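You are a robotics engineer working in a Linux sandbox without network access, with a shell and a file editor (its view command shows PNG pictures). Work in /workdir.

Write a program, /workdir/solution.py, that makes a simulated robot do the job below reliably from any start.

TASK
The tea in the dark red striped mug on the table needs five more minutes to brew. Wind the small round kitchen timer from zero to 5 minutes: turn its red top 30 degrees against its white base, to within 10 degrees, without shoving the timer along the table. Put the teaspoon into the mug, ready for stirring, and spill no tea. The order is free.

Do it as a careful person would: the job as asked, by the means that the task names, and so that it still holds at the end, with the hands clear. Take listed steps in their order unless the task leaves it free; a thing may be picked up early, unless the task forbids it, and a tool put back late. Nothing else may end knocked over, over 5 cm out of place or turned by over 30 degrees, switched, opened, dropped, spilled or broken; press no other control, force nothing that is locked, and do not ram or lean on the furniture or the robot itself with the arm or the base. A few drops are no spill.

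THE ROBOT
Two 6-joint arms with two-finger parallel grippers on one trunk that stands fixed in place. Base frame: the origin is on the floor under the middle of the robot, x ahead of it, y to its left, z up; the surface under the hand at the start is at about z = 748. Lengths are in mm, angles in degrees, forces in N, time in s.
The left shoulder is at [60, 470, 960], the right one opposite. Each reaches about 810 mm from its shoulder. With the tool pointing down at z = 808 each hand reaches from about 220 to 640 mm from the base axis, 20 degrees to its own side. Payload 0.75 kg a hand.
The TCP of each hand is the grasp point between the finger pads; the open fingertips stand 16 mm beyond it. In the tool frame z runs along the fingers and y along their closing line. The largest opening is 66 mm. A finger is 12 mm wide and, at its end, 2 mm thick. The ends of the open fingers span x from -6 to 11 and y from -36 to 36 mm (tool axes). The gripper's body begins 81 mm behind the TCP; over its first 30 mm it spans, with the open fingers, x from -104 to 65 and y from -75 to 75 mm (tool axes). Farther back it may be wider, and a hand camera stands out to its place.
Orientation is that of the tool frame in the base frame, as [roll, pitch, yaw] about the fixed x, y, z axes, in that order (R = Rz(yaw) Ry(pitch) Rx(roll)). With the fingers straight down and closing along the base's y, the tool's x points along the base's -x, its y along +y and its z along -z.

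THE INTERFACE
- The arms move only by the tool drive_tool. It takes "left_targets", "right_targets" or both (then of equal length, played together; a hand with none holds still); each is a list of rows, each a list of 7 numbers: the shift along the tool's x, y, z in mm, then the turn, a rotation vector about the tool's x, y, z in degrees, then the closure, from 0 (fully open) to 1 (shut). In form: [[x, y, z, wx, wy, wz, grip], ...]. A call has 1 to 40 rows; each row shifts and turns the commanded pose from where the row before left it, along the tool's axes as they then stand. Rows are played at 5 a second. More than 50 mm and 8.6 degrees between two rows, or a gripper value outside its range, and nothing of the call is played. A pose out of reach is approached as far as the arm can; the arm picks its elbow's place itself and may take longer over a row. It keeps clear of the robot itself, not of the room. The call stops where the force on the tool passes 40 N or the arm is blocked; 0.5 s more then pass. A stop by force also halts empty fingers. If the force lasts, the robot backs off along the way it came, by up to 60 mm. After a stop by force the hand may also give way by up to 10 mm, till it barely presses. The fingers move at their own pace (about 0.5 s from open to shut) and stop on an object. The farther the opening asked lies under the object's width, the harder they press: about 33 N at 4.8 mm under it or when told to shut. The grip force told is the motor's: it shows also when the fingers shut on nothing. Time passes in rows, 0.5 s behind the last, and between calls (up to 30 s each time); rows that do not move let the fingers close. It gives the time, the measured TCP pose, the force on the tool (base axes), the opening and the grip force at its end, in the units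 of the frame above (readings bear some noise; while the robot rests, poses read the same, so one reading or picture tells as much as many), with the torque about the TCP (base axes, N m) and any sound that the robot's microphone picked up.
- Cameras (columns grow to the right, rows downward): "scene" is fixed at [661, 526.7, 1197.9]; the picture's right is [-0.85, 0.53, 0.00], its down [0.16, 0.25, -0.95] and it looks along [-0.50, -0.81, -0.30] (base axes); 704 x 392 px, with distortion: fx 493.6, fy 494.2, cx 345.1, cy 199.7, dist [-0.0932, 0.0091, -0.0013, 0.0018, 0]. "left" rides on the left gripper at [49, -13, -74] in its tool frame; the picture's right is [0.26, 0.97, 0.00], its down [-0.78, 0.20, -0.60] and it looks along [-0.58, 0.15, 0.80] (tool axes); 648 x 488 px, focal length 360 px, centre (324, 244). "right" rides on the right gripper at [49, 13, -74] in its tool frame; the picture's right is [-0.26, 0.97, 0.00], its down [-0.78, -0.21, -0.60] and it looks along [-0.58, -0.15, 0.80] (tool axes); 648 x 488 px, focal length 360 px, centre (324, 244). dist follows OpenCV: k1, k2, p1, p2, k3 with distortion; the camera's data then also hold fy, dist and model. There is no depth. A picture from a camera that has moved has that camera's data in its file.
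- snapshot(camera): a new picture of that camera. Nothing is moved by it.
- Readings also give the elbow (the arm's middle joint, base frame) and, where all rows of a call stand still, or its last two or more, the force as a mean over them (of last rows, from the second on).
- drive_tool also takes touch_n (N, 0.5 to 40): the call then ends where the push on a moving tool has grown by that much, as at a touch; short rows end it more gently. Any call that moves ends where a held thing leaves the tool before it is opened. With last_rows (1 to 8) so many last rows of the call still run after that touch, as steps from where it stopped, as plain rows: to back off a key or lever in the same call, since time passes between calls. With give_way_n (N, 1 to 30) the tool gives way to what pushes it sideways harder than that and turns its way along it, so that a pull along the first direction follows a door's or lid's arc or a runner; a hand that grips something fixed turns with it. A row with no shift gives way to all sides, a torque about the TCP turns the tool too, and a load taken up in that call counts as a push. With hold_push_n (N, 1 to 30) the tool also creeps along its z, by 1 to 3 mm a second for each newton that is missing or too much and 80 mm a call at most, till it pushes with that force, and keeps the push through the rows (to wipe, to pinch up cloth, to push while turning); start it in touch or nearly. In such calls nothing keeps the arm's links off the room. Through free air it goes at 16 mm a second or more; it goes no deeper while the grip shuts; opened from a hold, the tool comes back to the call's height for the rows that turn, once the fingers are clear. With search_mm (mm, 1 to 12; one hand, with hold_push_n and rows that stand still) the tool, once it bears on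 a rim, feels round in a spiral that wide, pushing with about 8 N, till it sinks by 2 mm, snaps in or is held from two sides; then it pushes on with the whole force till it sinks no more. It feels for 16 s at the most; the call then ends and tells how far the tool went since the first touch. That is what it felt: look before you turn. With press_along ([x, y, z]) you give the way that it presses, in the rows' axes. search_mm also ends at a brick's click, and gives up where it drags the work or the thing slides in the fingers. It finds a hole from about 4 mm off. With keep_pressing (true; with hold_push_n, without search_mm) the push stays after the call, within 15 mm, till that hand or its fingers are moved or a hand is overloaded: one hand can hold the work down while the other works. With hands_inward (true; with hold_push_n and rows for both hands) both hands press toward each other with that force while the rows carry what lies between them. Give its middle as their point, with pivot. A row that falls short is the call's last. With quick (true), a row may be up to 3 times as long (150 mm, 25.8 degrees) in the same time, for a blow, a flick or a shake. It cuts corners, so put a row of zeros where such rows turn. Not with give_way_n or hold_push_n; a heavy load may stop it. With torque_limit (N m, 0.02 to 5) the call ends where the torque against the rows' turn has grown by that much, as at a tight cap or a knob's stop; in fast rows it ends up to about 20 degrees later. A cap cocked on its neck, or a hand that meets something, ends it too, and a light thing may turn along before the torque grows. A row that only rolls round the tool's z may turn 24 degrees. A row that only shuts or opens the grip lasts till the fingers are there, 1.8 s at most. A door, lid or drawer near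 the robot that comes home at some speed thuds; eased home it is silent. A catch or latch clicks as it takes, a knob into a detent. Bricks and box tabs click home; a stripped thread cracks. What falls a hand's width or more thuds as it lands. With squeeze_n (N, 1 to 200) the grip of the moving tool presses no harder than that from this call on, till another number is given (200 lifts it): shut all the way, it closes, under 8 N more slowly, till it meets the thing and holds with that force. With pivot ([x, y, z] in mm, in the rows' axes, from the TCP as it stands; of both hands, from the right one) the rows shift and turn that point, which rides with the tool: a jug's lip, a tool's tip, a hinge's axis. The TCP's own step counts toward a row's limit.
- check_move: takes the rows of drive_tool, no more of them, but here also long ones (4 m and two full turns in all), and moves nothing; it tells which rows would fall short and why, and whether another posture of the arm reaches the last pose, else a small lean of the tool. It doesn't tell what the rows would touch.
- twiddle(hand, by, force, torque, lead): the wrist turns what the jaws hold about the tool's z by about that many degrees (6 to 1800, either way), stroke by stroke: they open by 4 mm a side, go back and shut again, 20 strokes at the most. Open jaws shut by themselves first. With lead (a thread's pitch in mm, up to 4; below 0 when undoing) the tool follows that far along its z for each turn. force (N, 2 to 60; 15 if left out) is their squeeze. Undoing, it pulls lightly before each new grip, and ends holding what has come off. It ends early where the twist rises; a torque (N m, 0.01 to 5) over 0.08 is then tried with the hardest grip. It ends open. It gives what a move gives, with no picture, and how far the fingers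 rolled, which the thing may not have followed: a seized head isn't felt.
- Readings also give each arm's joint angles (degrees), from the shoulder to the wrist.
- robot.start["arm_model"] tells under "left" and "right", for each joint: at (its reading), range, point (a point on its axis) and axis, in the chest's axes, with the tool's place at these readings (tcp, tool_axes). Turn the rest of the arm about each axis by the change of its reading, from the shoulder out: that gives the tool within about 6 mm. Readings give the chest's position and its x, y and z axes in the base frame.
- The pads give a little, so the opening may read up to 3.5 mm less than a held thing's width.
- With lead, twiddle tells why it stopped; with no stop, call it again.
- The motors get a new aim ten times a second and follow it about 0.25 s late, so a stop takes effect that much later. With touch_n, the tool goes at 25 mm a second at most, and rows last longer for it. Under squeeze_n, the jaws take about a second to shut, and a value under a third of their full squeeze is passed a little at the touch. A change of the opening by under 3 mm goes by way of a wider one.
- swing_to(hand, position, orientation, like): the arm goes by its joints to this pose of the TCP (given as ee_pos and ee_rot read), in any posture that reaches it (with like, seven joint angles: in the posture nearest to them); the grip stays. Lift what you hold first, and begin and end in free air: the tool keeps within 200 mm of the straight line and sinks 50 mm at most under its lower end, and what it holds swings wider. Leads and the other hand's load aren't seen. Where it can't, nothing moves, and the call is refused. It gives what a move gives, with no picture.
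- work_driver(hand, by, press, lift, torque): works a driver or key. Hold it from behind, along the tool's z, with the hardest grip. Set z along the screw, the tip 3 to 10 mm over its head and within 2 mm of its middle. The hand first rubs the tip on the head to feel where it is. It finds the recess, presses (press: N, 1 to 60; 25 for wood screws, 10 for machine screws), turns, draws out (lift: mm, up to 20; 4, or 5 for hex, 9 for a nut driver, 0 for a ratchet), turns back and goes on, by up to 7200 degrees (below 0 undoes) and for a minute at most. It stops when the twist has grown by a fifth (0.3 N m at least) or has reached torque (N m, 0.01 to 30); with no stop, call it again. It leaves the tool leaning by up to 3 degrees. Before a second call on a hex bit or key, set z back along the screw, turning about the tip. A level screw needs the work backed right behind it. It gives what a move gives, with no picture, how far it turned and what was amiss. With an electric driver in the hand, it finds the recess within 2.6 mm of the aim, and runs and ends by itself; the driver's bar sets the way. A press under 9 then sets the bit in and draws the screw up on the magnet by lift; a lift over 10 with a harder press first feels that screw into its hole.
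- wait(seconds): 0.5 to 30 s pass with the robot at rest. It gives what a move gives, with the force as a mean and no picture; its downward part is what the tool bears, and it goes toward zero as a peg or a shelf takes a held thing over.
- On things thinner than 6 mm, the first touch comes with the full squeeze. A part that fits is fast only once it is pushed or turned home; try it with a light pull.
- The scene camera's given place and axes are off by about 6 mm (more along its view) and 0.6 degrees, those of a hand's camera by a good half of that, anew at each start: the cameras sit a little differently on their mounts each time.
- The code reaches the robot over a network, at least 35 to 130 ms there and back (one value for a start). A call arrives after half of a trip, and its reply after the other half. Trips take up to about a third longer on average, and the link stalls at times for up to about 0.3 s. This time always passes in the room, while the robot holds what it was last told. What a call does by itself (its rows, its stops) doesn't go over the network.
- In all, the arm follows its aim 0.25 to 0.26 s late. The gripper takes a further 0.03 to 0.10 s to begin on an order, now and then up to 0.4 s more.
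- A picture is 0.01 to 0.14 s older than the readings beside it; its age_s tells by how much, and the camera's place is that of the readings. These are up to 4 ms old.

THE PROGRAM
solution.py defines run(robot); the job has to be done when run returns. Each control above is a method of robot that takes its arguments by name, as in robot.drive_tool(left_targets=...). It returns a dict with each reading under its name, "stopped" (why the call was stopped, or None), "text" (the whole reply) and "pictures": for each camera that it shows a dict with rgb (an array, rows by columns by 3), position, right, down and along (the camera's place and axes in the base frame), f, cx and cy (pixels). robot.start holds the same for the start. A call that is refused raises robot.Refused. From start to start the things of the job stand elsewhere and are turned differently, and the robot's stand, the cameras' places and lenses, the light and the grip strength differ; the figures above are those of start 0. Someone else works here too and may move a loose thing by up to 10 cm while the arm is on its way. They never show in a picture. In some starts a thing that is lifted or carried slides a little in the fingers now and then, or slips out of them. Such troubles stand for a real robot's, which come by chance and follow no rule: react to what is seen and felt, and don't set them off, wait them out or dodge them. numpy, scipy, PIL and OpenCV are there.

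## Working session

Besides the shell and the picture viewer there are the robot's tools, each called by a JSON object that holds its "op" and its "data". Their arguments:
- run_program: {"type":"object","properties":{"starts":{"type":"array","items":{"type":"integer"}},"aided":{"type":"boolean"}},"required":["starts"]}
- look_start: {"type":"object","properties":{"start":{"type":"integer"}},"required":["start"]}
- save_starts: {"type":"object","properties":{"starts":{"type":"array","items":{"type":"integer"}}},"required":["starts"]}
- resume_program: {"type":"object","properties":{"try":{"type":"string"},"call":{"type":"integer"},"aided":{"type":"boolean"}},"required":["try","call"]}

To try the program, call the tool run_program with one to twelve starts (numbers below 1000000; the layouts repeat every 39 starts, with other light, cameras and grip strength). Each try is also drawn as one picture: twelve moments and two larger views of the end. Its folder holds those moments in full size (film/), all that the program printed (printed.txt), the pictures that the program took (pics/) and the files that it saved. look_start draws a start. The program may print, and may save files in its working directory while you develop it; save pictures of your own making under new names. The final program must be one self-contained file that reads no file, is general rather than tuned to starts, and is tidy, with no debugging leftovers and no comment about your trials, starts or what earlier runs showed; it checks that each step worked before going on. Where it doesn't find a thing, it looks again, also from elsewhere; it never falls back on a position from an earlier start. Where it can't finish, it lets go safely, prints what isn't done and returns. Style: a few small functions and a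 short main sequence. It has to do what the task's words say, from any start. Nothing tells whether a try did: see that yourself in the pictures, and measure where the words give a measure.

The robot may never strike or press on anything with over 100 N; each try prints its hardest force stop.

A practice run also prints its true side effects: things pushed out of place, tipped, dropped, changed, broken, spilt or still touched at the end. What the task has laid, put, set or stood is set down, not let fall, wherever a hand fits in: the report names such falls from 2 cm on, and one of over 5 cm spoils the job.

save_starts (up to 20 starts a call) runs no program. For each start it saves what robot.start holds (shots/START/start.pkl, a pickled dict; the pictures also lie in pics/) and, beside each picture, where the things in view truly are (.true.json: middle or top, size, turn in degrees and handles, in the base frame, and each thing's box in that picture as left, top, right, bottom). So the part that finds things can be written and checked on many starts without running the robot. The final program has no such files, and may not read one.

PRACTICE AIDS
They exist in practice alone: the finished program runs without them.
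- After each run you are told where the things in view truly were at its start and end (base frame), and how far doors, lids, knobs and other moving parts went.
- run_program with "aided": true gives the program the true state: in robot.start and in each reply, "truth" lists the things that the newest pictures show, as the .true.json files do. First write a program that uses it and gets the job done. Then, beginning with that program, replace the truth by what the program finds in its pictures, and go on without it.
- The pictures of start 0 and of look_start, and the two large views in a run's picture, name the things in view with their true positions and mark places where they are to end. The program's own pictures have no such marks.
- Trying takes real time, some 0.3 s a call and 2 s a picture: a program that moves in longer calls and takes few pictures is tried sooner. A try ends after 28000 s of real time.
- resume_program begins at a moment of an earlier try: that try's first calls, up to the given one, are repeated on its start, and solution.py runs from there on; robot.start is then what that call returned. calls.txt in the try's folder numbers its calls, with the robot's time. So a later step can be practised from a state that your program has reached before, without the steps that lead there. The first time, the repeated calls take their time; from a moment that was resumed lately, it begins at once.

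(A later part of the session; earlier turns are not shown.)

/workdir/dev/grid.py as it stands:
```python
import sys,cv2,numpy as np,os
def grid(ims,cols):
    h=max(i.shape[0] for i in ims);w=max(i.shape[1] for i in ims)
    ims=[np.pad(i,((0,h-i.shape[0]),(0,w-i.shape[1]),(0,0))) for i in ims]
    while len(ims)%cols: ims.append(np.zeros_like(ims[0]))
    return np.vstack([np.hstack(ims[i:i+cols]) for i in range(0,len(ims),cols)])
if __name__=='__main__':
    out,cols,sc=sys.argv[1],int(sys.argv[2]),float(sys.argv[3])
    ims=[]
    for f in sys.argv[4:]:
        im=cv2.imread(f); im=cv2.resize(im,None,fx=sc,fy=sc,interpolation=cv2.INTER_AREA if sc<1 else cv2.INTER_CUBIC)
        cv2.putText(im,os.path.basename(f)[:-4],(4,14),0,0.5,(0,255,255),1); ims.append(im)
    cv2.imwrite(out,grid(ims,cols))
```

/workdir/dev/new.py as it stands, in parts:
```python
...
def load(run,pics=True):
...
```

{"op": "run_program", "data": {"starts": [391,392,396,399,400,402,407,409,411,414,415,419]}}

```text
start 391: the program ran to its end; ended at 336 s after 174 calls; force stops 0; side effects: none; picture: runs/034_start391/film.png
truly, at the start (base frame, mm): dial middle [314.0, 33.0, 796.0], turned to 0.0 degrees (shut 0.0, open 355.0); teaspoon middle [497.0, -180.0, 752.0], turned 1.0 degrees; red mug middle [490.0, -355.0, 796.0], turned 146.0 degrees; lid middle [300.0, 261.0, 941.0], turned -90.0 degrees; kitchen timer middle [314.0, 33.0, 765.0], turned 149.0 degrees; orange juice bottle middle [300.0, 261.0, 847.0], turned -90.0 degrees; bread bin lid middle [635.0, 150.0, 864.0], turned to -0.0 degrees (shut 0.0, open 78.0); kitchen scale tare button middle [644.0, -225.0, 767.0], slid to -0.0 (shut 0.0, open 2.0); bread bin middle [701.0, 150.0, 840.0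], turned -90.0 degrees
truly, at the end (base frame, mm): dial middle [314.0, 33.0, 796.0], turned to 29.7 degrees (shut 0.0, open 355.0); teaspoon middle [515.0, -353.0, 812.0], turned -130.0 degrees; red mug middle [490.0, -355.0, 796.0], turned 146.0 degrees; lid middle [300.0, 261.0, 941.0], turned -90.0 degrees; orange juice bottle middle [300.0, 261.0, 847.0], turned -90.0 degrees
truly, parts that move: dial turns from 0 (shut) to 355 (open) degrees: 0 at the start, 0 to 31.8 on the way, 29.7 at the end; bread bin lid turns from 0 (shut) to 78 (open) degrees: -0 at the start, -0 to -0 on the way, -0 at the end; kitchen scale tare button slides from 0 (shut) to 2 (open) mm: -0 at the start, -0 to -0 on the way, -0 at the end; larder light switch turns from 0 (shut) to 30 (open) degrees: 30 at the start, 30 to 30 on the way, 30 at the end
put_spoon_in_mug: the teaspoon is no longer under the hand

start 392: the program ran to its end; ended at 385 s after 217 calls; force stops 0; side effects: none; picture: runs/034_start392/film.png
truly, at the start (base frame, mm): dial middle [456.0, -23.0, 796.0], turned to 0.0 degrees (shut 0.0, open 355.0); teaspoon middle [352.0, -337.0, 752.0], turned 75.0 degrees; red mug middle [493.0, -196.0, 796.0], turned -85.0 degrees; lid middle [300.0, 284.0, 941.0], turned -90.0 degrees; kitchen timer middle [456.0, -23.0, 765.0], turned 138.0 degrees; orange juice bottle middle [300.0, 284.0, 847.0], turned -90.0 degrees; bread bin lid middle [635.0, 200.0, 864.0], turned to -0.0 degrees (shut 0.0, open 78.0); satsuma middle [672.0, -340.0, 783.0], turned -8.0 degrees; apple middle [738.0, -378.0, 788.0], turned 86.0 degrees; fruit bowl middle [720.0, -340.0, 772.0], turned 90.0 degrees; apple middle [744.0, -302.0, 788.0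], turned 33.0 degrees
truly, at the end (base frame, mm): dial middle [457.0, -24.0, 796.0], turned to 29.8 degrees (shut 0.0, open 355.0); teaspoon middle [511.0, -181.0, 814.0], turned 179.0 degrees; red mug middle [493.0, -196.0, 796.0], turned -85.0 degrees; lid middle [300.0, 284.0, 941.0], turned -90.0 degrees; orange juice bottle middle [300.0, 284.0, 847.0], turned -90.0 degrees
truly, parts that move: dial turns from 0 (shut) to 355 (open) degrees: 0 at the start, 0 to 31.7 on the way, 29.8 at the end; bread bin lid turns from 0 (shut) to 78 (open) degrees: -0 at the start, -0 to -0 on the way, -0 at the end; kitchen scale tare button slides from 0 (shut) to 2 (open) mm: -0 at the start, -0 to -0 on the way, -0 at the end
put_spoon_in_mug: the teaspoon is no longer under the hand
put_spoon_in_mug: stopped in row 15 (right hand): the held thing left the tool; the commanded pose is now the measured one

start 396: the program ran to its end; ended at 310 s after 160 calls; force stops 0; side effects: none; picture: runs/034_start396/film.png
truly, at the start (base frame, mm): dial middle [387.0, 82.0, 796.0], turned to 0.0 degrees (shut 0.0, open 355.0); teaspoon middle [558.0, -82.0, 752.0], turned 18.0 degrees; red mug middle [551.0, -313.0, 796.0], turned -67.0 degrees; kitchen timer middle [387.0, 82.0, 765.0], turned -177.0 degrees; lid middle [350.0, 392.0, 941.0], turned -90.0 degrees; orange juice bottle middle [350.0, 392.0, 847.0], turned -90.0 degrees; satsuma middle [722.0, -290.0, 783.0], turned -8.0 degrees; bread bin lid middle [685.0, 250.0, 864.0], turned to -0.0 degrees (shut 0.0, open 78.0); fruit bowl middle [770.0, -290.0, 772.0], turned 90.0 degrees; apple middle [788.0, -328.0, 788.0], turned 86.0 degrees; apple middle [794.0, -252.0, 788.0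], turned 33.0 degrees
truly, at the end (base frame, mm): dial middle [387.0, 83.0, 796.0], turned to 29.5 degrees (shut 0.0, open 355.0); teaspoon middle [555.0, -281.0, 814.0], turned -120.0 degrees; red mug middle [551.0, -313.0, 796.0], turned -67.0 degrees; lid middle [350.0, 392.0, 941.0], turned -90.0 degrees; orange juice bottle middle [350.0, 392.0, 847.0], turned -90.0 degrees
truly, parts that move: dial turns from 0 (shut) to 355 (open) degrees: 0 at the start, 0 to 31.5 on the way, 29.5 at the end; bread bin lid turns from 0 (shut) to 78 (open) degrees: -0 at the start, -0 to -0 on the way, -0 at the end; kitchen scale tare button slides from 0 (shut) to 2 (open) mm: -0 at the start, -0 to -0 on the way, -0 at the end
put_spoon_in_mug: the teaspoon is no longer under the hand

start 399: the program ran to its end; ended at 252 s after 133 calls; force stops 0; side effects: none; picture: runs/034_start399/film.png
truly, at the start (base frame, mm): dial middle [285.0, -36.0, 796.0], turned to 0.0 degrees (shut 0.0, open 355.0); teaspoon middle [263.0, -186.0, 752.0], turned 76.0 degrees; red mug middle [507.0, -347.0, 796.0], turned 113.0 degrees; kitchen timer middle [285.0, -36.0, 765.0], turned -180.0 degrees; lid middle [300.0, 323.0, 941.0], turned -90.0 degrees; orange juice bottle middle [300.0, 323.0, 847.0], turned -90.0 degrees; bread bin lid middle [635.0, 200.0, 864.0], turned to -0.0 degrees (shut 0.0, open 78.0)
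truly, at the end (base frame, mm): dial middle [285.0, -36.0, 796.0], turned to 29.8 degrees (shut 0.0, open 355.0); teaspoon middle [524.0, -352.0, 812.0], turned -139.0 degrees; red mug middle [507.0, -347.0, 796.0], turned 113.0 degrees; lid middle [300.0, 323.0, 941.0], turned -90.0 degrees; orange juice bottle middle [300.0, 323.0, 847.0], turned -90.0 degrees
truly, parts that move: dial turns from 0 (shut) to 355 (open) degrees: 0 at the start, 0 to 31.9 on the way, 29.8 at the end; bread bin lid turns from 0 (shut) to 78 (open) degrees: -0 at the start, -0 to -0 on the way, -0 at the end; kitchen scale tare button slides from 0 (shut) to 2 (open) mm: -0 at the start, -0 to -0 on the way, -0 at the end

start 400: the program ran to its end; ended at 295 s after 170 calls; force stops 0; side effects: none; picture: runs/034_start400/film.png
truly, at the start (base frame, mm): dial middle [300.0, 172.0, 796.0], turned to 0.0 degrees (shut 0.0, open 355.0); teaspoon middle [374.0, -131.0, 752.0], turned -91.0 degrees; red mug middle [540.0, -27.0, 796.0], turned -29.0 degrees; kitchen timer middle [300.0, 172.0, 765.0], turned -141.0 degrees; lid middle [287.0, 430.0, 941.0], turned -90.0 degrees; orange juice bottle middle [287.0, 430.0, 847.0], turned -90.0 degrees; bread bin lid middle [685.0, 250.0, 864.0], turned to -0.0 degrees (shut 0.0, open 78.0); kitchen scale tare button middle [694.0, -125.0, 767.0], slid to -0.0 (shut 0.0, open 2.0); satsuma middle [722.0, -290.0, 783.0], turned -8.0 degrees
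truly, at the end (base frame, mm): dial middle [300.0, 172.0, 796.0], turned to 29.1 degrees (shut 0.0, open 355.0); teaspoon middle [525.0, -5.0, 812.0], turned -90.0 degrees; red mug middle [540.0, -27.0, 796.0], turned -29.0 degrees; lid middle [287.0, 430.0, 941.0], turned -90.0 degrees; kitchen timer middle [300.0, 172.0, 765.0], turned -141.0 degrees
truly, parts that move: dial turns from 0 (shut) to 355 (open) degrees: 0 at the start, 0 to 30.9 on the way, 29.1 at the end; bread bin lid turns from 0 (shut) to 78 (open) degrees: -0 at the start, -0 to -0 on the way, -0 at the end; kitchen scale tare button slides from 0 (shut) to 2 (open) mm: -0 at the start, -0 to -0 on the way, -0 at the end
put_spoon_in_mug: the teaspoon is no longer under the hand

start 402: the program ran to its end; ended at 307 s after 159 calls; force stops 0; side effects: none; picture: runs/034_start402/film.png
truly, at the start (base frame, mm): dial middle [496.0, 118.0, 796.0], turned to 0.0 degrees (shut 0.0, open 355.0); teaspoon middle [557.0, -163.0, 752.0], turned -38.0 degrees; red mug middle [538.0, -363.0, 796.0], turned -81.0 degrees; lid middle [350.0, 323.0, 941.0], turned -90.0 degrees; kitchen timer middle [496.0, 118.0, 765.0], turned 65.0 degrees; orange juice bottle middle [350.0, 323.0, 847.0], turned -90.0 degrees; bread bin lid middle [685.0, 250.0, 864.0], turned to -0.0 degrees (shut 0.0, open 78.0)
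truly, at the end (base frame, mm): dial middle [496.0, 118.0, 796.0], turned to 29.8 degrees (shut 0.0, open 355.0); teaspoon middle [542.0, -333.0, 812.0], turned -120.0 degrees; red mug middle [538.0, -363.0, 796.0], turned -81.0 degrees; lid middle [350.0, 323.0, 941.0], turned -90.0 degrees; orange juice bottle middle [350.0, 323.0, 847.0], turned -90.0 degrees
truly, parts that move: dial turns from 0 (shut) to 355 (open) degrees: 0 at the start, 0 to 31.7 on the way, 29.8 at the end; bread bin lid turns from 0 (shut) to 78 (open) degrees: -0 at the start, -0 to -0 on the way, -0 at the end; kitchen scale tare button slides from 0 (shut) to 2 (open) mm: -0 at the start, -0 to -0 on the way, -0 at the end
put_spoon_in_mug: the teaspoon is no longer under the hand

start 407: the program ran to its end; ended at 343 s after 181 calls; force stops 1, the hardest at 40 N; side effects: none; picture: runs/034_start407/film.png
truly, at the start (base frame, mm): dial middle [338.0, 130.0, 796.0], turned to 0.0 degrees (shut 0.0, open 355.0); teaspoon middle [378.0, -229.0, 752.0], turned 66.0 degrees; red mug middle [523.0, -5.0, 796.0], turned 20.0 degrees; kitchen timer middle [338.0, 130.0, 765.0], turned 108.0 degrees; lid middle [304.0, 430.0, 941.0], turned -90.0 degrees; orange juice bottle middle [304.0, 430.0, 847.0], turned -90.0 degrees; bread bin lid middle [685.0, 250.0, 864.0], turned to -0.0 degrees (shut 0.0, open 78.0); kitchen scale tare button middle [694.0, -125.0, 767.0], slid to -0.0 (shut 0.0, open 2.0)
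truly, at the end (base frame, mm): dial middle [339.0, 131.0, 796.0], turned to 29.7 degrees (shut 0.0, open 355.0); teaspoon middle [513.0, 7.0, 814.0], turned -101.0 degrees; red mug middle [523.0, -5.0, 796.0], turned 20.0 degrees; lid middle [304.0, 430.0, 941.0], turned -90.0 degrees; orange juice bottle middle [304.0, 430.0, 847.0], turned -90.0 degrees
truly, parts that move: dial turns from 0 (shut) to 355 (open) degrees: 0 at the start, 0 to 31.7 on the way, 29.7 at the end; bread bin lid turns from 0 (shut) to 78 (open) degrees: -0 at the start, -0 to -0 on the way, -0 at the end; kitchen scale tare button slides from 0 (shut) to 2 (open) mm: -0 at the start, -0 to -0 on the way, -0 at the end
put_spoon_in_mug: the teaspoon is no longer under the hand

start 409: the program ran to its end; ended at 383 s after 202 calls; force stops 0; side effects: none; picture: runs/034_start409/film.png
truly, at the start (base frame, mm): dial middle [356.0, 46.0, 796.0], turned to 0.0 degrees (shut 0.0, open 355.0); teaspoon middle [359.0, -304.0, 752.0], turned -33.0 degrees; red mug middle [581.0, -212.0, 796.0], turned 70.0 degrees; kitchen timer middle [356.0, 46.0, 765.0], turned -177.0 degrees; lid middle [350.0, 326.0, 941.0], turned -90.0 degrees; orange juice bottle middle [350.0, 326.0, 847.0], turned -90.0 degrees; bread bin lid middle [684.0, 200.0, 864.0], turned to -0.0 degrees (shut 0.0, open 78.0)
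truly, at the end (base frame, mm): dial middle [356.0, 46.0, 796.0], turned to 30.5 degrees (shut 0.0, open 355.0); teaspoon middle [581.0, -210.0, 814.0], turned -111.0 degrees; red mug middle [581.0, -212.0, 796.0], turned 70.0 degrees; lid middle [350.0, 326.0, 941.0], turned -90.0 degrees; orange juice bottle middle [350.0, 326.0, 847.0], turned -90.0 degrees
truly, parts that move: dial turns from 0 (shut) to 355 (open) degrees: 0 at the start, 0 to 32.6 on the way, 30.5 at the end; bread bin lid turns from 0 (shut) to 78 (open) degrees: -0 at the start, -0 to -0 on the way, -0 at the end; kitchen scale tare button slides from 0 (shut) to 2 (open) mm: -0 at the start, -0 to -0 on the way, -0 at the end
put_spoon_in_mug: the teaspoon is no longer under the hand
put_spoon_in_mug: stopped in row 9 (right hand): the held thing left the tool; the commanded pose is now the measured one

start 411: the program ran to its end; ended at 253 s after 131 calls; force stops 0; side effects: none; picture: runs/034_start411/film.png
truly, at the start (base frame, mm): dial middle [336.0, 127.0, 796.0], turned to 0.0 degrees (shut 0.0, open 355.0); teaspoon middle [452.0, -9.0, 752.0], turned 50.0 degrees; red mug middle [537.0, -159.0, 796.0], turned 89.0 degrees; kitchen timer middle [336.0, 127.0, 765.0], turned 50.0 degrees; lid middle [347.0, 430.0, 941.0], turned -90.0 degrees; kitchen scale tare button middle [644.0, -125.0, 767.0], slid to -0.0 (shut 0.0, open 2.0); orange juice bottle middle [347.0, 430.0, 847.0], turned -90.0 degrees
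truly, at the end (base frame, mm): dial middle [335.0, 126.0, 796.0], turned to 29.6 degrees (shut 0.0, open 355.0); teaspoon middle [543.0, -161.0, 813.0], turned -110.0 degrees; red mug middle [537.0, -159.0, 796.0], turned 89.0 degrees; lid middle [347.0, 430.0, 941.0], turned -90.0 degrees
truly, parts that move: dial turns from 0 (shut) to 355 (open) degrees: 0 at the start, 0 to 31.6 on the way, 29.6 at the end; kitchen scale tare button slides from 0 (shut) to 2 (open) mm: -0 at the start, -0 to -0 on the way, -0 at the end; bread bin lid turns from 0 (shut) to 78 (open) degrees: -0 at the start, -0 to -0 on the way, -0 at the end

start 414: the program ran to its end; ended at 248 s after 133 calls; force stops 0; side effects: none; picture: runs/034_start414/film.png
truly, at the start (base frame, mm): dial middle [538.0, 198.0, 796.0], turned to 0.0 degrees (shut 0.0, open 355.0); teaspoon middle [359.0, -19.0, 752.0], turned 97.0 degrees; red mug middle [500.0, -139.0, 796.0], turned -51.0 degrees; kitchen timer middle [538.0, 198.0, 765.0], turned -56.0 degrees
truly, at the end (base frame, mm): dial middle [538.0, 198.0, 796.0], turned to 29.6 degrees (shut 0.0, open 355.0); teaspoon middle [493.0, -111.0, 812.0], turned -110.0 degrees; red mug middle [500.0, -139.0, 796.0], turned -51.0 degrees; lid middle [330.0, 580.0, 941.0], turned -90.0 degrees; orange juice bottle middle [330.0, 580.0, 847.0], turned -90.0 degrees
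truly, parts that move: dial turns from 0 (shut) to 355 (open) degrees: 0 at the start, 0 to 31.5 on the way, 29.6 at the end; kitchen scale tare button slides from 0 (shut) to 2 (open) mm: -0 at the start, -0 to -0 on the way, -0 at the end; bread bin lid turns from 0 (shut) to 78 (open) degrees: -0 at the start, -0 to -0 on the way, -0 at the end

start 415: the program ran to its end; ended at 242 s after 133 calls; force stops 0; side effects: none; picture: runs/034_start415/film.png
truly, at the start (base frame, mm): dial middle [499.0, 256.0, 796.0], turned to 0.0 degrees (shut 0.0, open 355.0); teaspoon middle [356.0, -196.0, 752.0], turned -91.0 degrees; red mug middle [582.0, -5.0, 796.0], turned 80.0 degrees; kitchen timer middle [499.0, 256.0, 765.0], turned -23.0 degrees; lid middle [304.0, 480.0, 941.0], turned -90.0 degrees; orange juice bottle middle [304.0, 480.0, 847.0], turned -90.0 degrees; bread bin lid middle [735.0, 300.0, 864.0], turned to -0.0 degrees (shut 0.0, open 78.0)
truly, at the end (base frame, mm): dial middle [499.0, 255.0, 796.0], turned to 30.0 degrees (shut 0.0, open 355.0); teaspoon middle [598.0, -16.0, 815.0], turned -171.0 degrees; red mug middle [582.0, -5.0, 796.0], turned 80.0 degrees; lid middle [304.0, 480.0, 941.0], turned -90.0 degrees; orange juice bottle middle [304.0, 480.0, 847.0], turned -90.0 degrees; kitchen timer middle [499.0, 255.0, 765.0], turned -23.0 degrees
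truly, parts that move: dial turns from 0 (shut) to 355 (open) degrees: 0 at the start, 0 to 32 on the way, 30 at the end; bread bin lid turns from 0 (shut) to 78 (open) degrees: -0 at the start, -0 to -0 on the way, -0 at the end; kitchen scale tare button slides from 0 (shut) to 2 (open) mm: -0 at the start, -0 to -0 on the way, -0 at the end

start 419: the program ran to its end; ended at 254 s after 132 calls; force stops 0; side effects: none; picture: runs/034_start419/film.png
truly, at the start (base frame, mm): dial middle [341.0, 174.0, 796.0], turned to 0.0 degrees (shut 0.0, open 355.0); teaspoon middle [354.0, -111.0, 752.0], turned 84.0 degrees; red mug middle [495.0, -343.0, 796.0], turned 105.0 degrees; lid middle [300.0, 340.0, 941.0], turned -90.0 degrees; kitchen timer middle [341.0, 174.0, 765.0], turned 80.0 degrees; orange juice bottle middle [300.0, 340.0, 847.0], turned -90.0 degrees; kitchen scale tare button middle [644.0, -125.0, 767.0], slid to -0.0 (shut 0.0, open 2.0); satsuma middle [672.0, -290.0, 783.0], turned -8.0 degrees; bread bin lid middle [635.0, 250.0, 864.0], turned to -0.0 degrees (shut 0.0, open 78.0)
truly, at the end (base frame, mm): dial middle [341.0, 174.0, 796.0], turned to 29.3 degrees (shut 0.0, open 355.0); teaspoon middle [506.0, -347.0, 811.0], turned -130.0 degrees; red mug middle [495.0, -343.0, 796.0], turned 105.0 degrees; lid middle [300.0, 340.0, 941.0], turned -90.0 degrees; orange juice bottle middle [300.0, 340.0, 847.0], turned -90.0 degrees; kitchen timer middle [341.0, 174.0, 765.0], turned 80.0 degrees
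truly, parts that move: dial turns from 0 (shut) to 355 (open) degrees: 0 at the start, 0 to 31.3 on the way, 29.3 at the end; kitchen scale tare button slides from 0 (shut) to 2 (open) mm: -0 at the start, -0 to -0 on the way, -0 at the end; bread bin lid turns from 0 (shut) to 78 (open) degrees: -0 at the start, -0 to -0 on the way, -0 at the end
```

```bash
cd /workdir/dev; python3 - <<'E'
import glob,cv2
from grid import grid as G
def L(s): return sorted(glob.glob(f'/workdir/runs/034_start{s}/pics/*.png'))
ims=[]
for s in (391,392,396,399,400,402,407,409,411,414,415,419):
    im=cv2.resize(cv2.imread(L(s)[-7])[0:260,170:490],None,fx=.7,fy=.7); cv2.putText(im,str(s),(4,20),0,.6,(0,255,255),2); ims.append(im)
cv2.imwrite('g.png',G(ims,6))
ims=[]
for s,idx in((407,range(21,42)),(392,range(22,50))):
    fs=L(s)
    for i in idx:
        im=cv2.resize(cv2.imread(fs[i]),None,fx=.33,fy=.33,interpolation=cv2.INTER_AREA);cv2.putText(im,f'{s}:{i}',(4,14),0,.5,(0,255,255),1);ims.append(im)
cv2.imwrite('g2.png',G(ims,7))
E
for s in 407 392 409; do echo $s; grep -n -B7 -A3 -i "stop" ../runs/034_start$s/calls.txt | cut -c1-150; done
```

```text
407
392
409
```

View /workdir/dev/g.png

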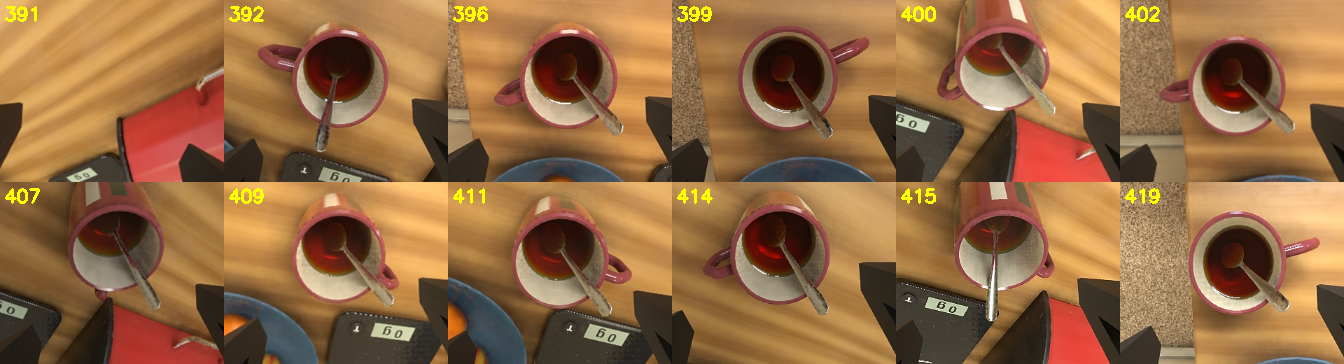

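View /workdir/dev/g2.png

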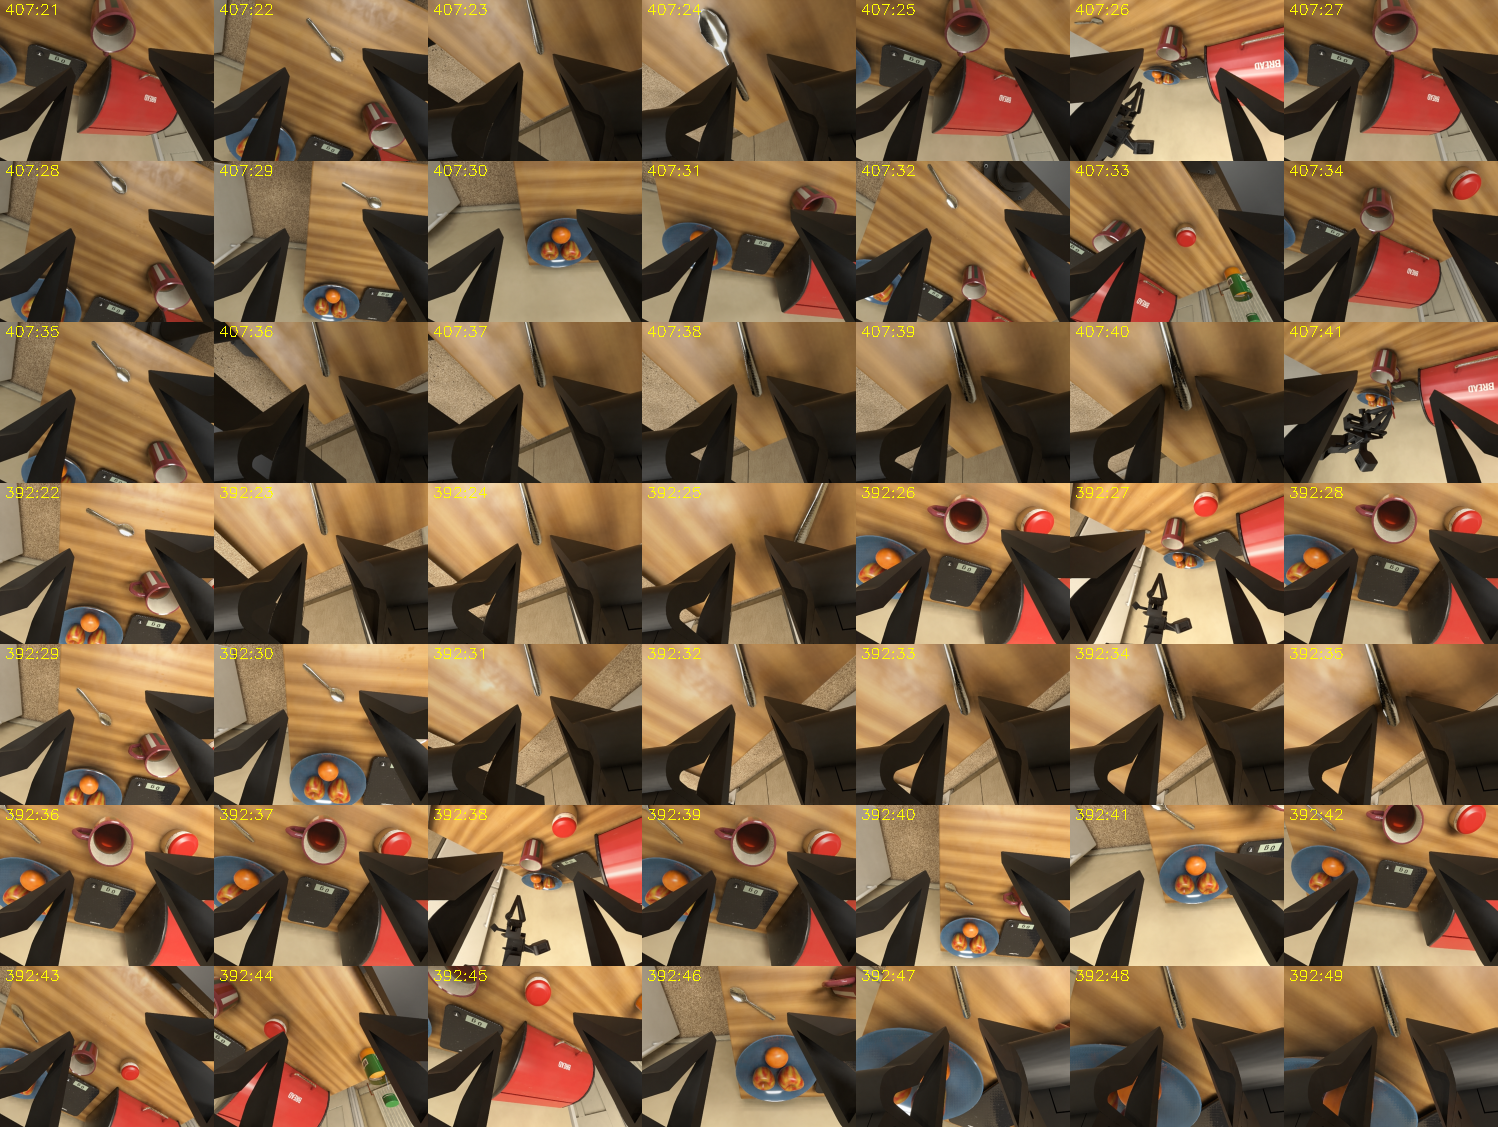

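```bash
cd /workdir/dev; python3 - <<'E'
import glob,cv2
from grid import grid as G
def L(s): return sorted(glob.glob(f'/workdir/runs/034_start{s}/pics/*.png'))
cv2.imwrite('g.png',G([cv2.resize(cv2.imread(f),None,fx=.5,fy=.5) for f in L(391)[-9:-5]],4))
for s in (407,400,411):
    rows=[l.split() for l in open(f'/workdir/runs/034_start{s}/calls.txt') if l[0].isdigit()]
    out=[];t0=0;n=2
    for r in rows:
        t=float(r[1]);k=r[3]
        if k=='snapshot': n+=1; out.append(f'[{n}]')
        else: out.append({'drive_tool':'d','swing_to':'s','wait':'w'}[k]+(f'{t-t0:.1f}' if k=='drive_tool' else '')+(f'#{r[0]}' if k=='swing_to' and s==407 else ''))
        t0=t
    print(s,' '.join(out[40:]))
E
```

```text
407 [18] d4.9 s#43 d5.4 [19] s#46 d4.1 [20] d4.0 d1.8 [21] d3.2 [22] d7.1 d1.0 d1.8 [23] d1.8 [24] w s#61 d1.8 w s#64 d1.8 d2.2 d5.7 s#68 d5.4 [25] s#71 d4.1 [26] d4.0 d1.8 [27] d3.2 [28] d3.5 [29] d3.0 [30] d3.1 [31] d3.1 [32] d3.0 [33] d2.8 [34] d4.6 [35] d7.1 d1.2 d1.8 [36] d1.8 [37] d1.4 [38] d1.2 [39] d1.9 d1.8 d1.8 s#106 d1.0 [40] d1.1 d1.8 s#111 d1.0 d1.4 d1.6 d2.4 d9.3 d0.9 d1.1 s#119 d4.0 [41] d4.1 d1.4 d3.3 d1.7 s#126 d1.5 s#128 d4.0 [42] d1.5 d2.6 d1.2 d1.0 d2.4 w s#137 d4.1 w s#140 d2.2 d5.3 s#143 d5.4 [43] w s#147 d1.9 w s#150 d5.4 s#152 d4.9 [44] d3.2 d1.7 [45] d2.1 d1.2 [46] d1.2 d1.2 [47] d1.2 d1.3 d1.2 [48] d1.6 d3.4 d1.0 d2.2 d2.3 [49] w s#175 d1.2 d2.2 d4.2 w s#180 d1.8
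400 [18] d4.6 s d5.4 [19] s d3.7 [20] d3.8 d1.7 [21] d3.1 [22] d3.4 d1.0 d1.6 [23] d1.6 [24] w s d1.8 w s d1.7 d2.2 d5.1 s d5.4 [25] s d3.8 [26] d3.8 d1.7 [27] d3.1 [28] d4.0 [29] d3.0 [30] d3.0 [31] d3.0 [32] d3.0 [33] d2.8 [34] d4.2 [35] d2.7 d1.0 d1.7 [36] d1.8 [37] d1.4 [38] d1.4 [39] d1.8 d1.8 s d1.0 [40] d1.0 d1.8 s d1.0 d0.9 d1.6 d2.6 d4.7 d1.4 s d3.7 [41] d1.4 d2.5 d1.6 d0.9 d2.2 w s d4.0 w s d2.1 d6.0 s d5.3 [42] w s d1.7 w s d5.4 s d4.3 [43] d3.0 d1.9 [44] d2.0 d1.2 [45] d1.2 d1.2 [46] d1.2 d1.1 d1.2 [47] d1.0 d3.5 d0.9 d2.2 d2.0 [48] w s d1.1 d2.2 d3.5 w s d1.8
411 [18] d4.7 s d4.6 [19] s d5.4 [20] d5.4 d1.9 [21] d3.5 [22] d7.7 d1.0 d1.8 [23] d1.9 [24] d1.5 [25] d1.2 [26] d1.9 d1.8 s d1.0 [27] d1.1 d1.7 s d1.0 d1.0 d1.6 d2.6 d7.7 d1.4 s d5.4 [28] d1.5 d2.6 d1.6 d1.0 d2.2 w s d5.6 w s d2.0 d6.3 s d4.6 [29] w s d1.8 w s d4.6 s d5.0 [30] d3.1 d2.0 [31] d2.0 d1.3 [32] d1.3 d1.2 [33] d1.2 d1.2 d1.3 [34] d1.0 d3.4 d0.8 d2.2 d2.0 [35] w s d1.2 d2.3 d4.4 w s d1.8
```

View /workdir/dev/g.png

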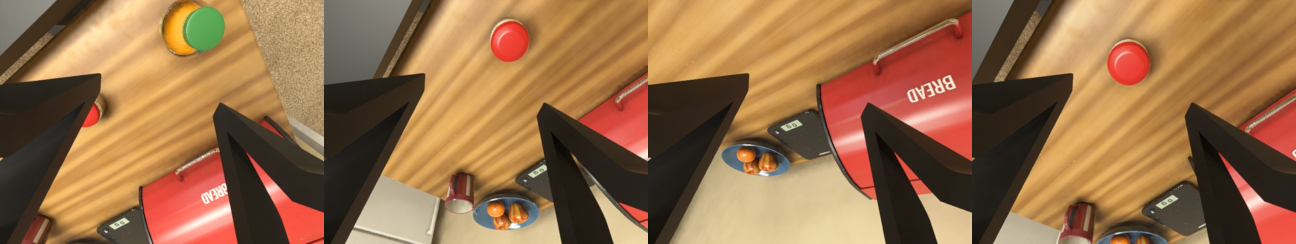

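```bash
cd /workdir/dev; python3 - <<'E'
import glob,cv2,json
from grid import grid as G
def L(s): return sorted(glob.glob(f'/workdir/runs/034_start{s}/pics/*.png'))
fs=L(391);print(len(fs))
cv2.imwrite('g.png',G([cv2.resize(cv2.imread(f),None,fx=.5,fy=.5) for f in fs[-15:-9]+fs[3:11]+fs[-6:-5]],5))
fs=L(407)
cv2.imwrite('g2.png',G([cv2.resize(cv2.imread(fs[i])[60:360,150:480],None,fx=1.5,fy=1.5) for i in(26,41,42)],3))
for i in (26,41,42): print(fs[i],json.load(open(fs[i][:-3]+'json')))
E
```

```text
50
/workdir/runs/034_start407/pics/092_left.png {'position': [260.9, 230.7, 1054.9], 'right': [0.5506, 0.8171, -0.1707], 'down': [0.3537, -0.0431, 0.9344], 'along': [0.7562, -0.5748, -0.3127], 'f': 359.5, 'cx': 324.0, 'cy': 244.0, 'age_s': 0.029}
/workdir/runs/034_start407/pics/148_left.png {'position': [260.4, 230.7, 1054.8], 'right': [0.5495, 0.8182, -0.1691], 'down': [0.3579, -0.0477, 0.9325], 'along': [0.7549, -0.573, -0.3191], 'f': 359.5, 'cx': 324.0, 'cy': 244.0, 'age_s': 0.045}
/workdir/runs/034_start407/pics/158_left.png {'position': [261.7, 231.2, 1055.2], 'right': [0.5494, 0.8175, -0.1728], 'down': [0.3552, -0.0413, 0.9339], 'along': [0.7563, -0.5745, -0.313], 'f': 359.5, 'cx': 324.0, 'cy': 244.0, 'age_s': 0.035}
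```

View /workdir/dev/g.png

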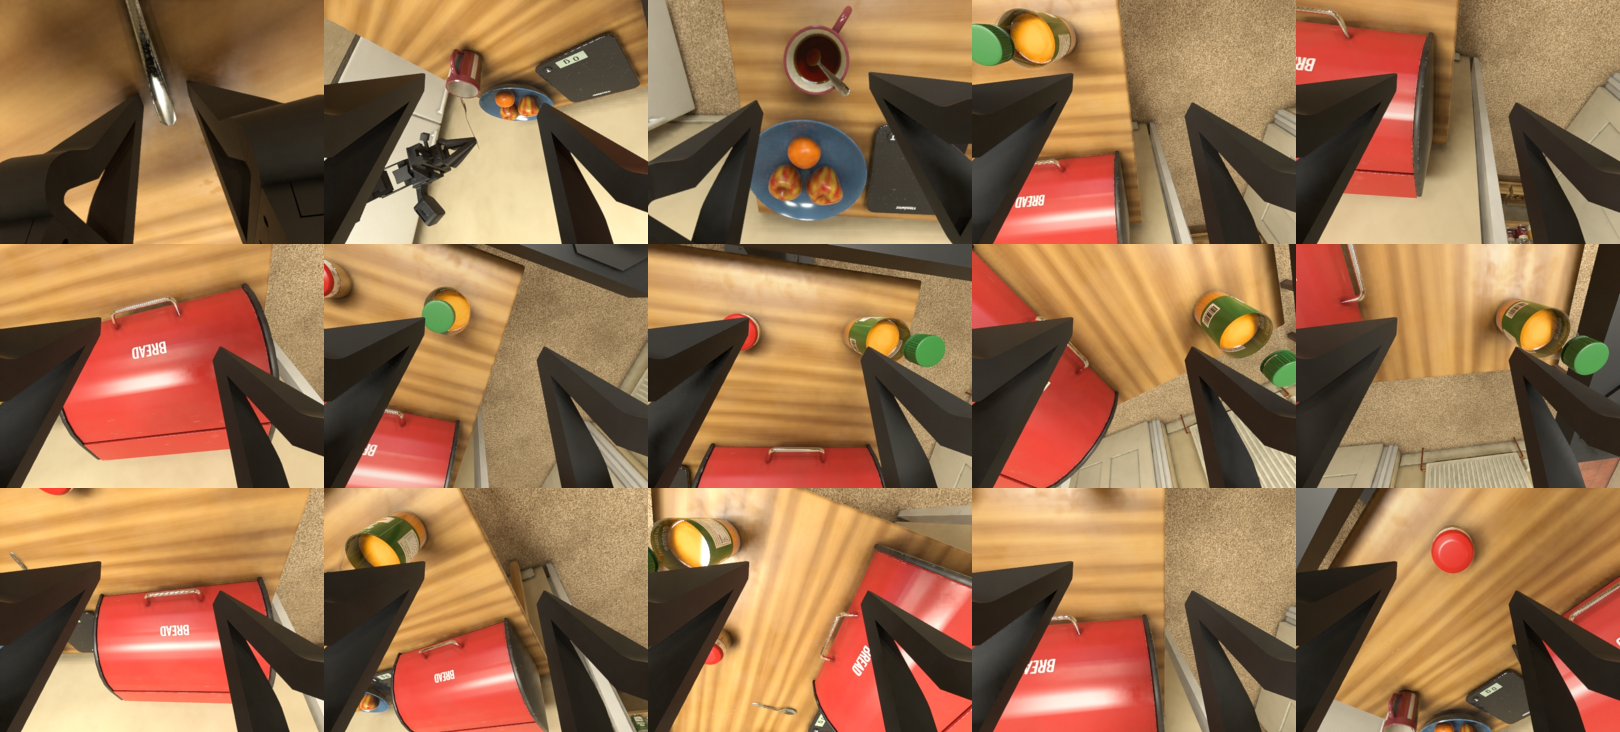

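View /workdir/dev/g2.png

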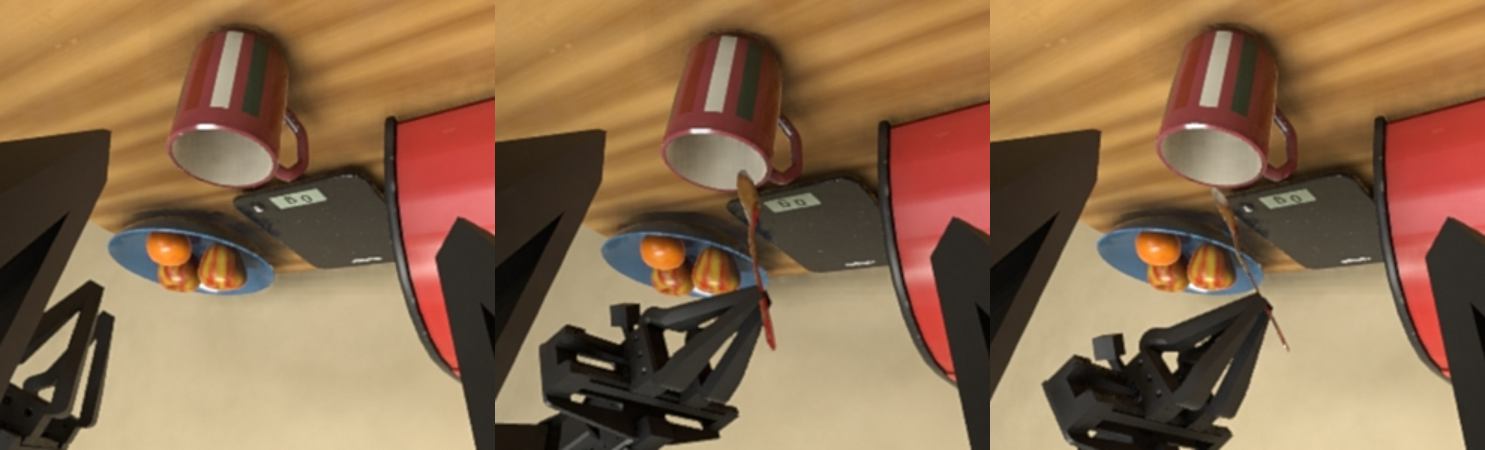

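```bash
cd /workdir/dev; python3 - <<'E'
import glob,cv2
from grid import grid as G
ims=[]
for i in (23,24,25):
    for s in (391,396,400,402,409):
        f=sorted(glob.glob(f'/workdir/runs/034_start{s}/pics/*.png'))[i]
        im=cv2.resize(cv2.imread(f),None,fx=.33,fy=.33,interpolation=cv2.INTER_AREA);cv2.putText(im,f'{s}:{i}',(4,14),0,.5,(0,255,255),1);ims.append(im)
cv2.imwrite('g.png',G(ims,5))
E
cd ..; cmp solution.py runs/034_start419/solution.py && cmp solution.py runs/033_start30/solution.py && echo same; grep -n "^import\|^from\|print(" solution.py
```

```text
same
6:import itertools
7:from collections import namedtuple
9:import cv2
10:import numpy as np
11:from scipy.optimize import least_squares
12:from scipy.spatial.transform import Rotation
896:            print(f"{step.__name__}: {trouble}")
905:        print("Not done: the teaspoon is not in the mug.")
908:        print("Not done: the timer is not wound to five minutes.")
910:        print("Not done: the hands are not clear.")
```

View /workdir/dev/g.png

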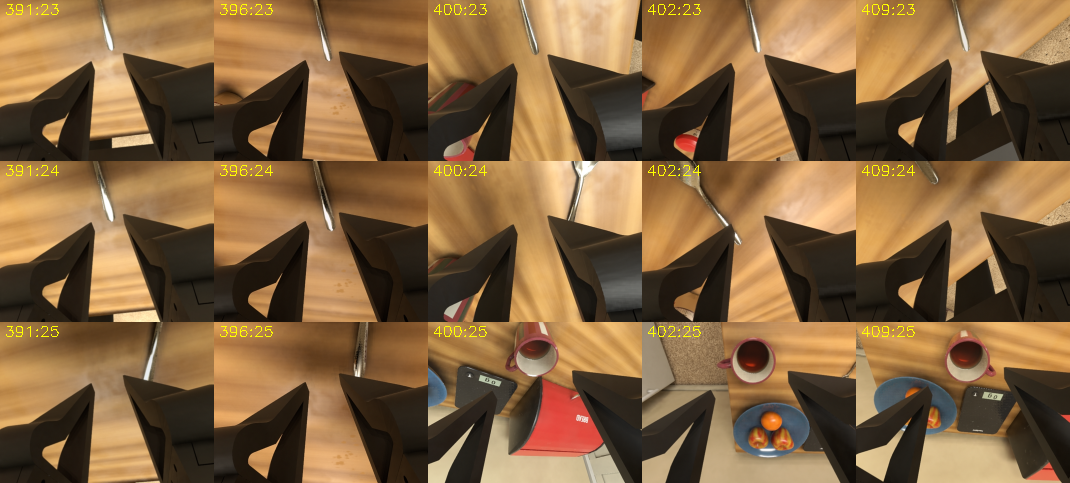

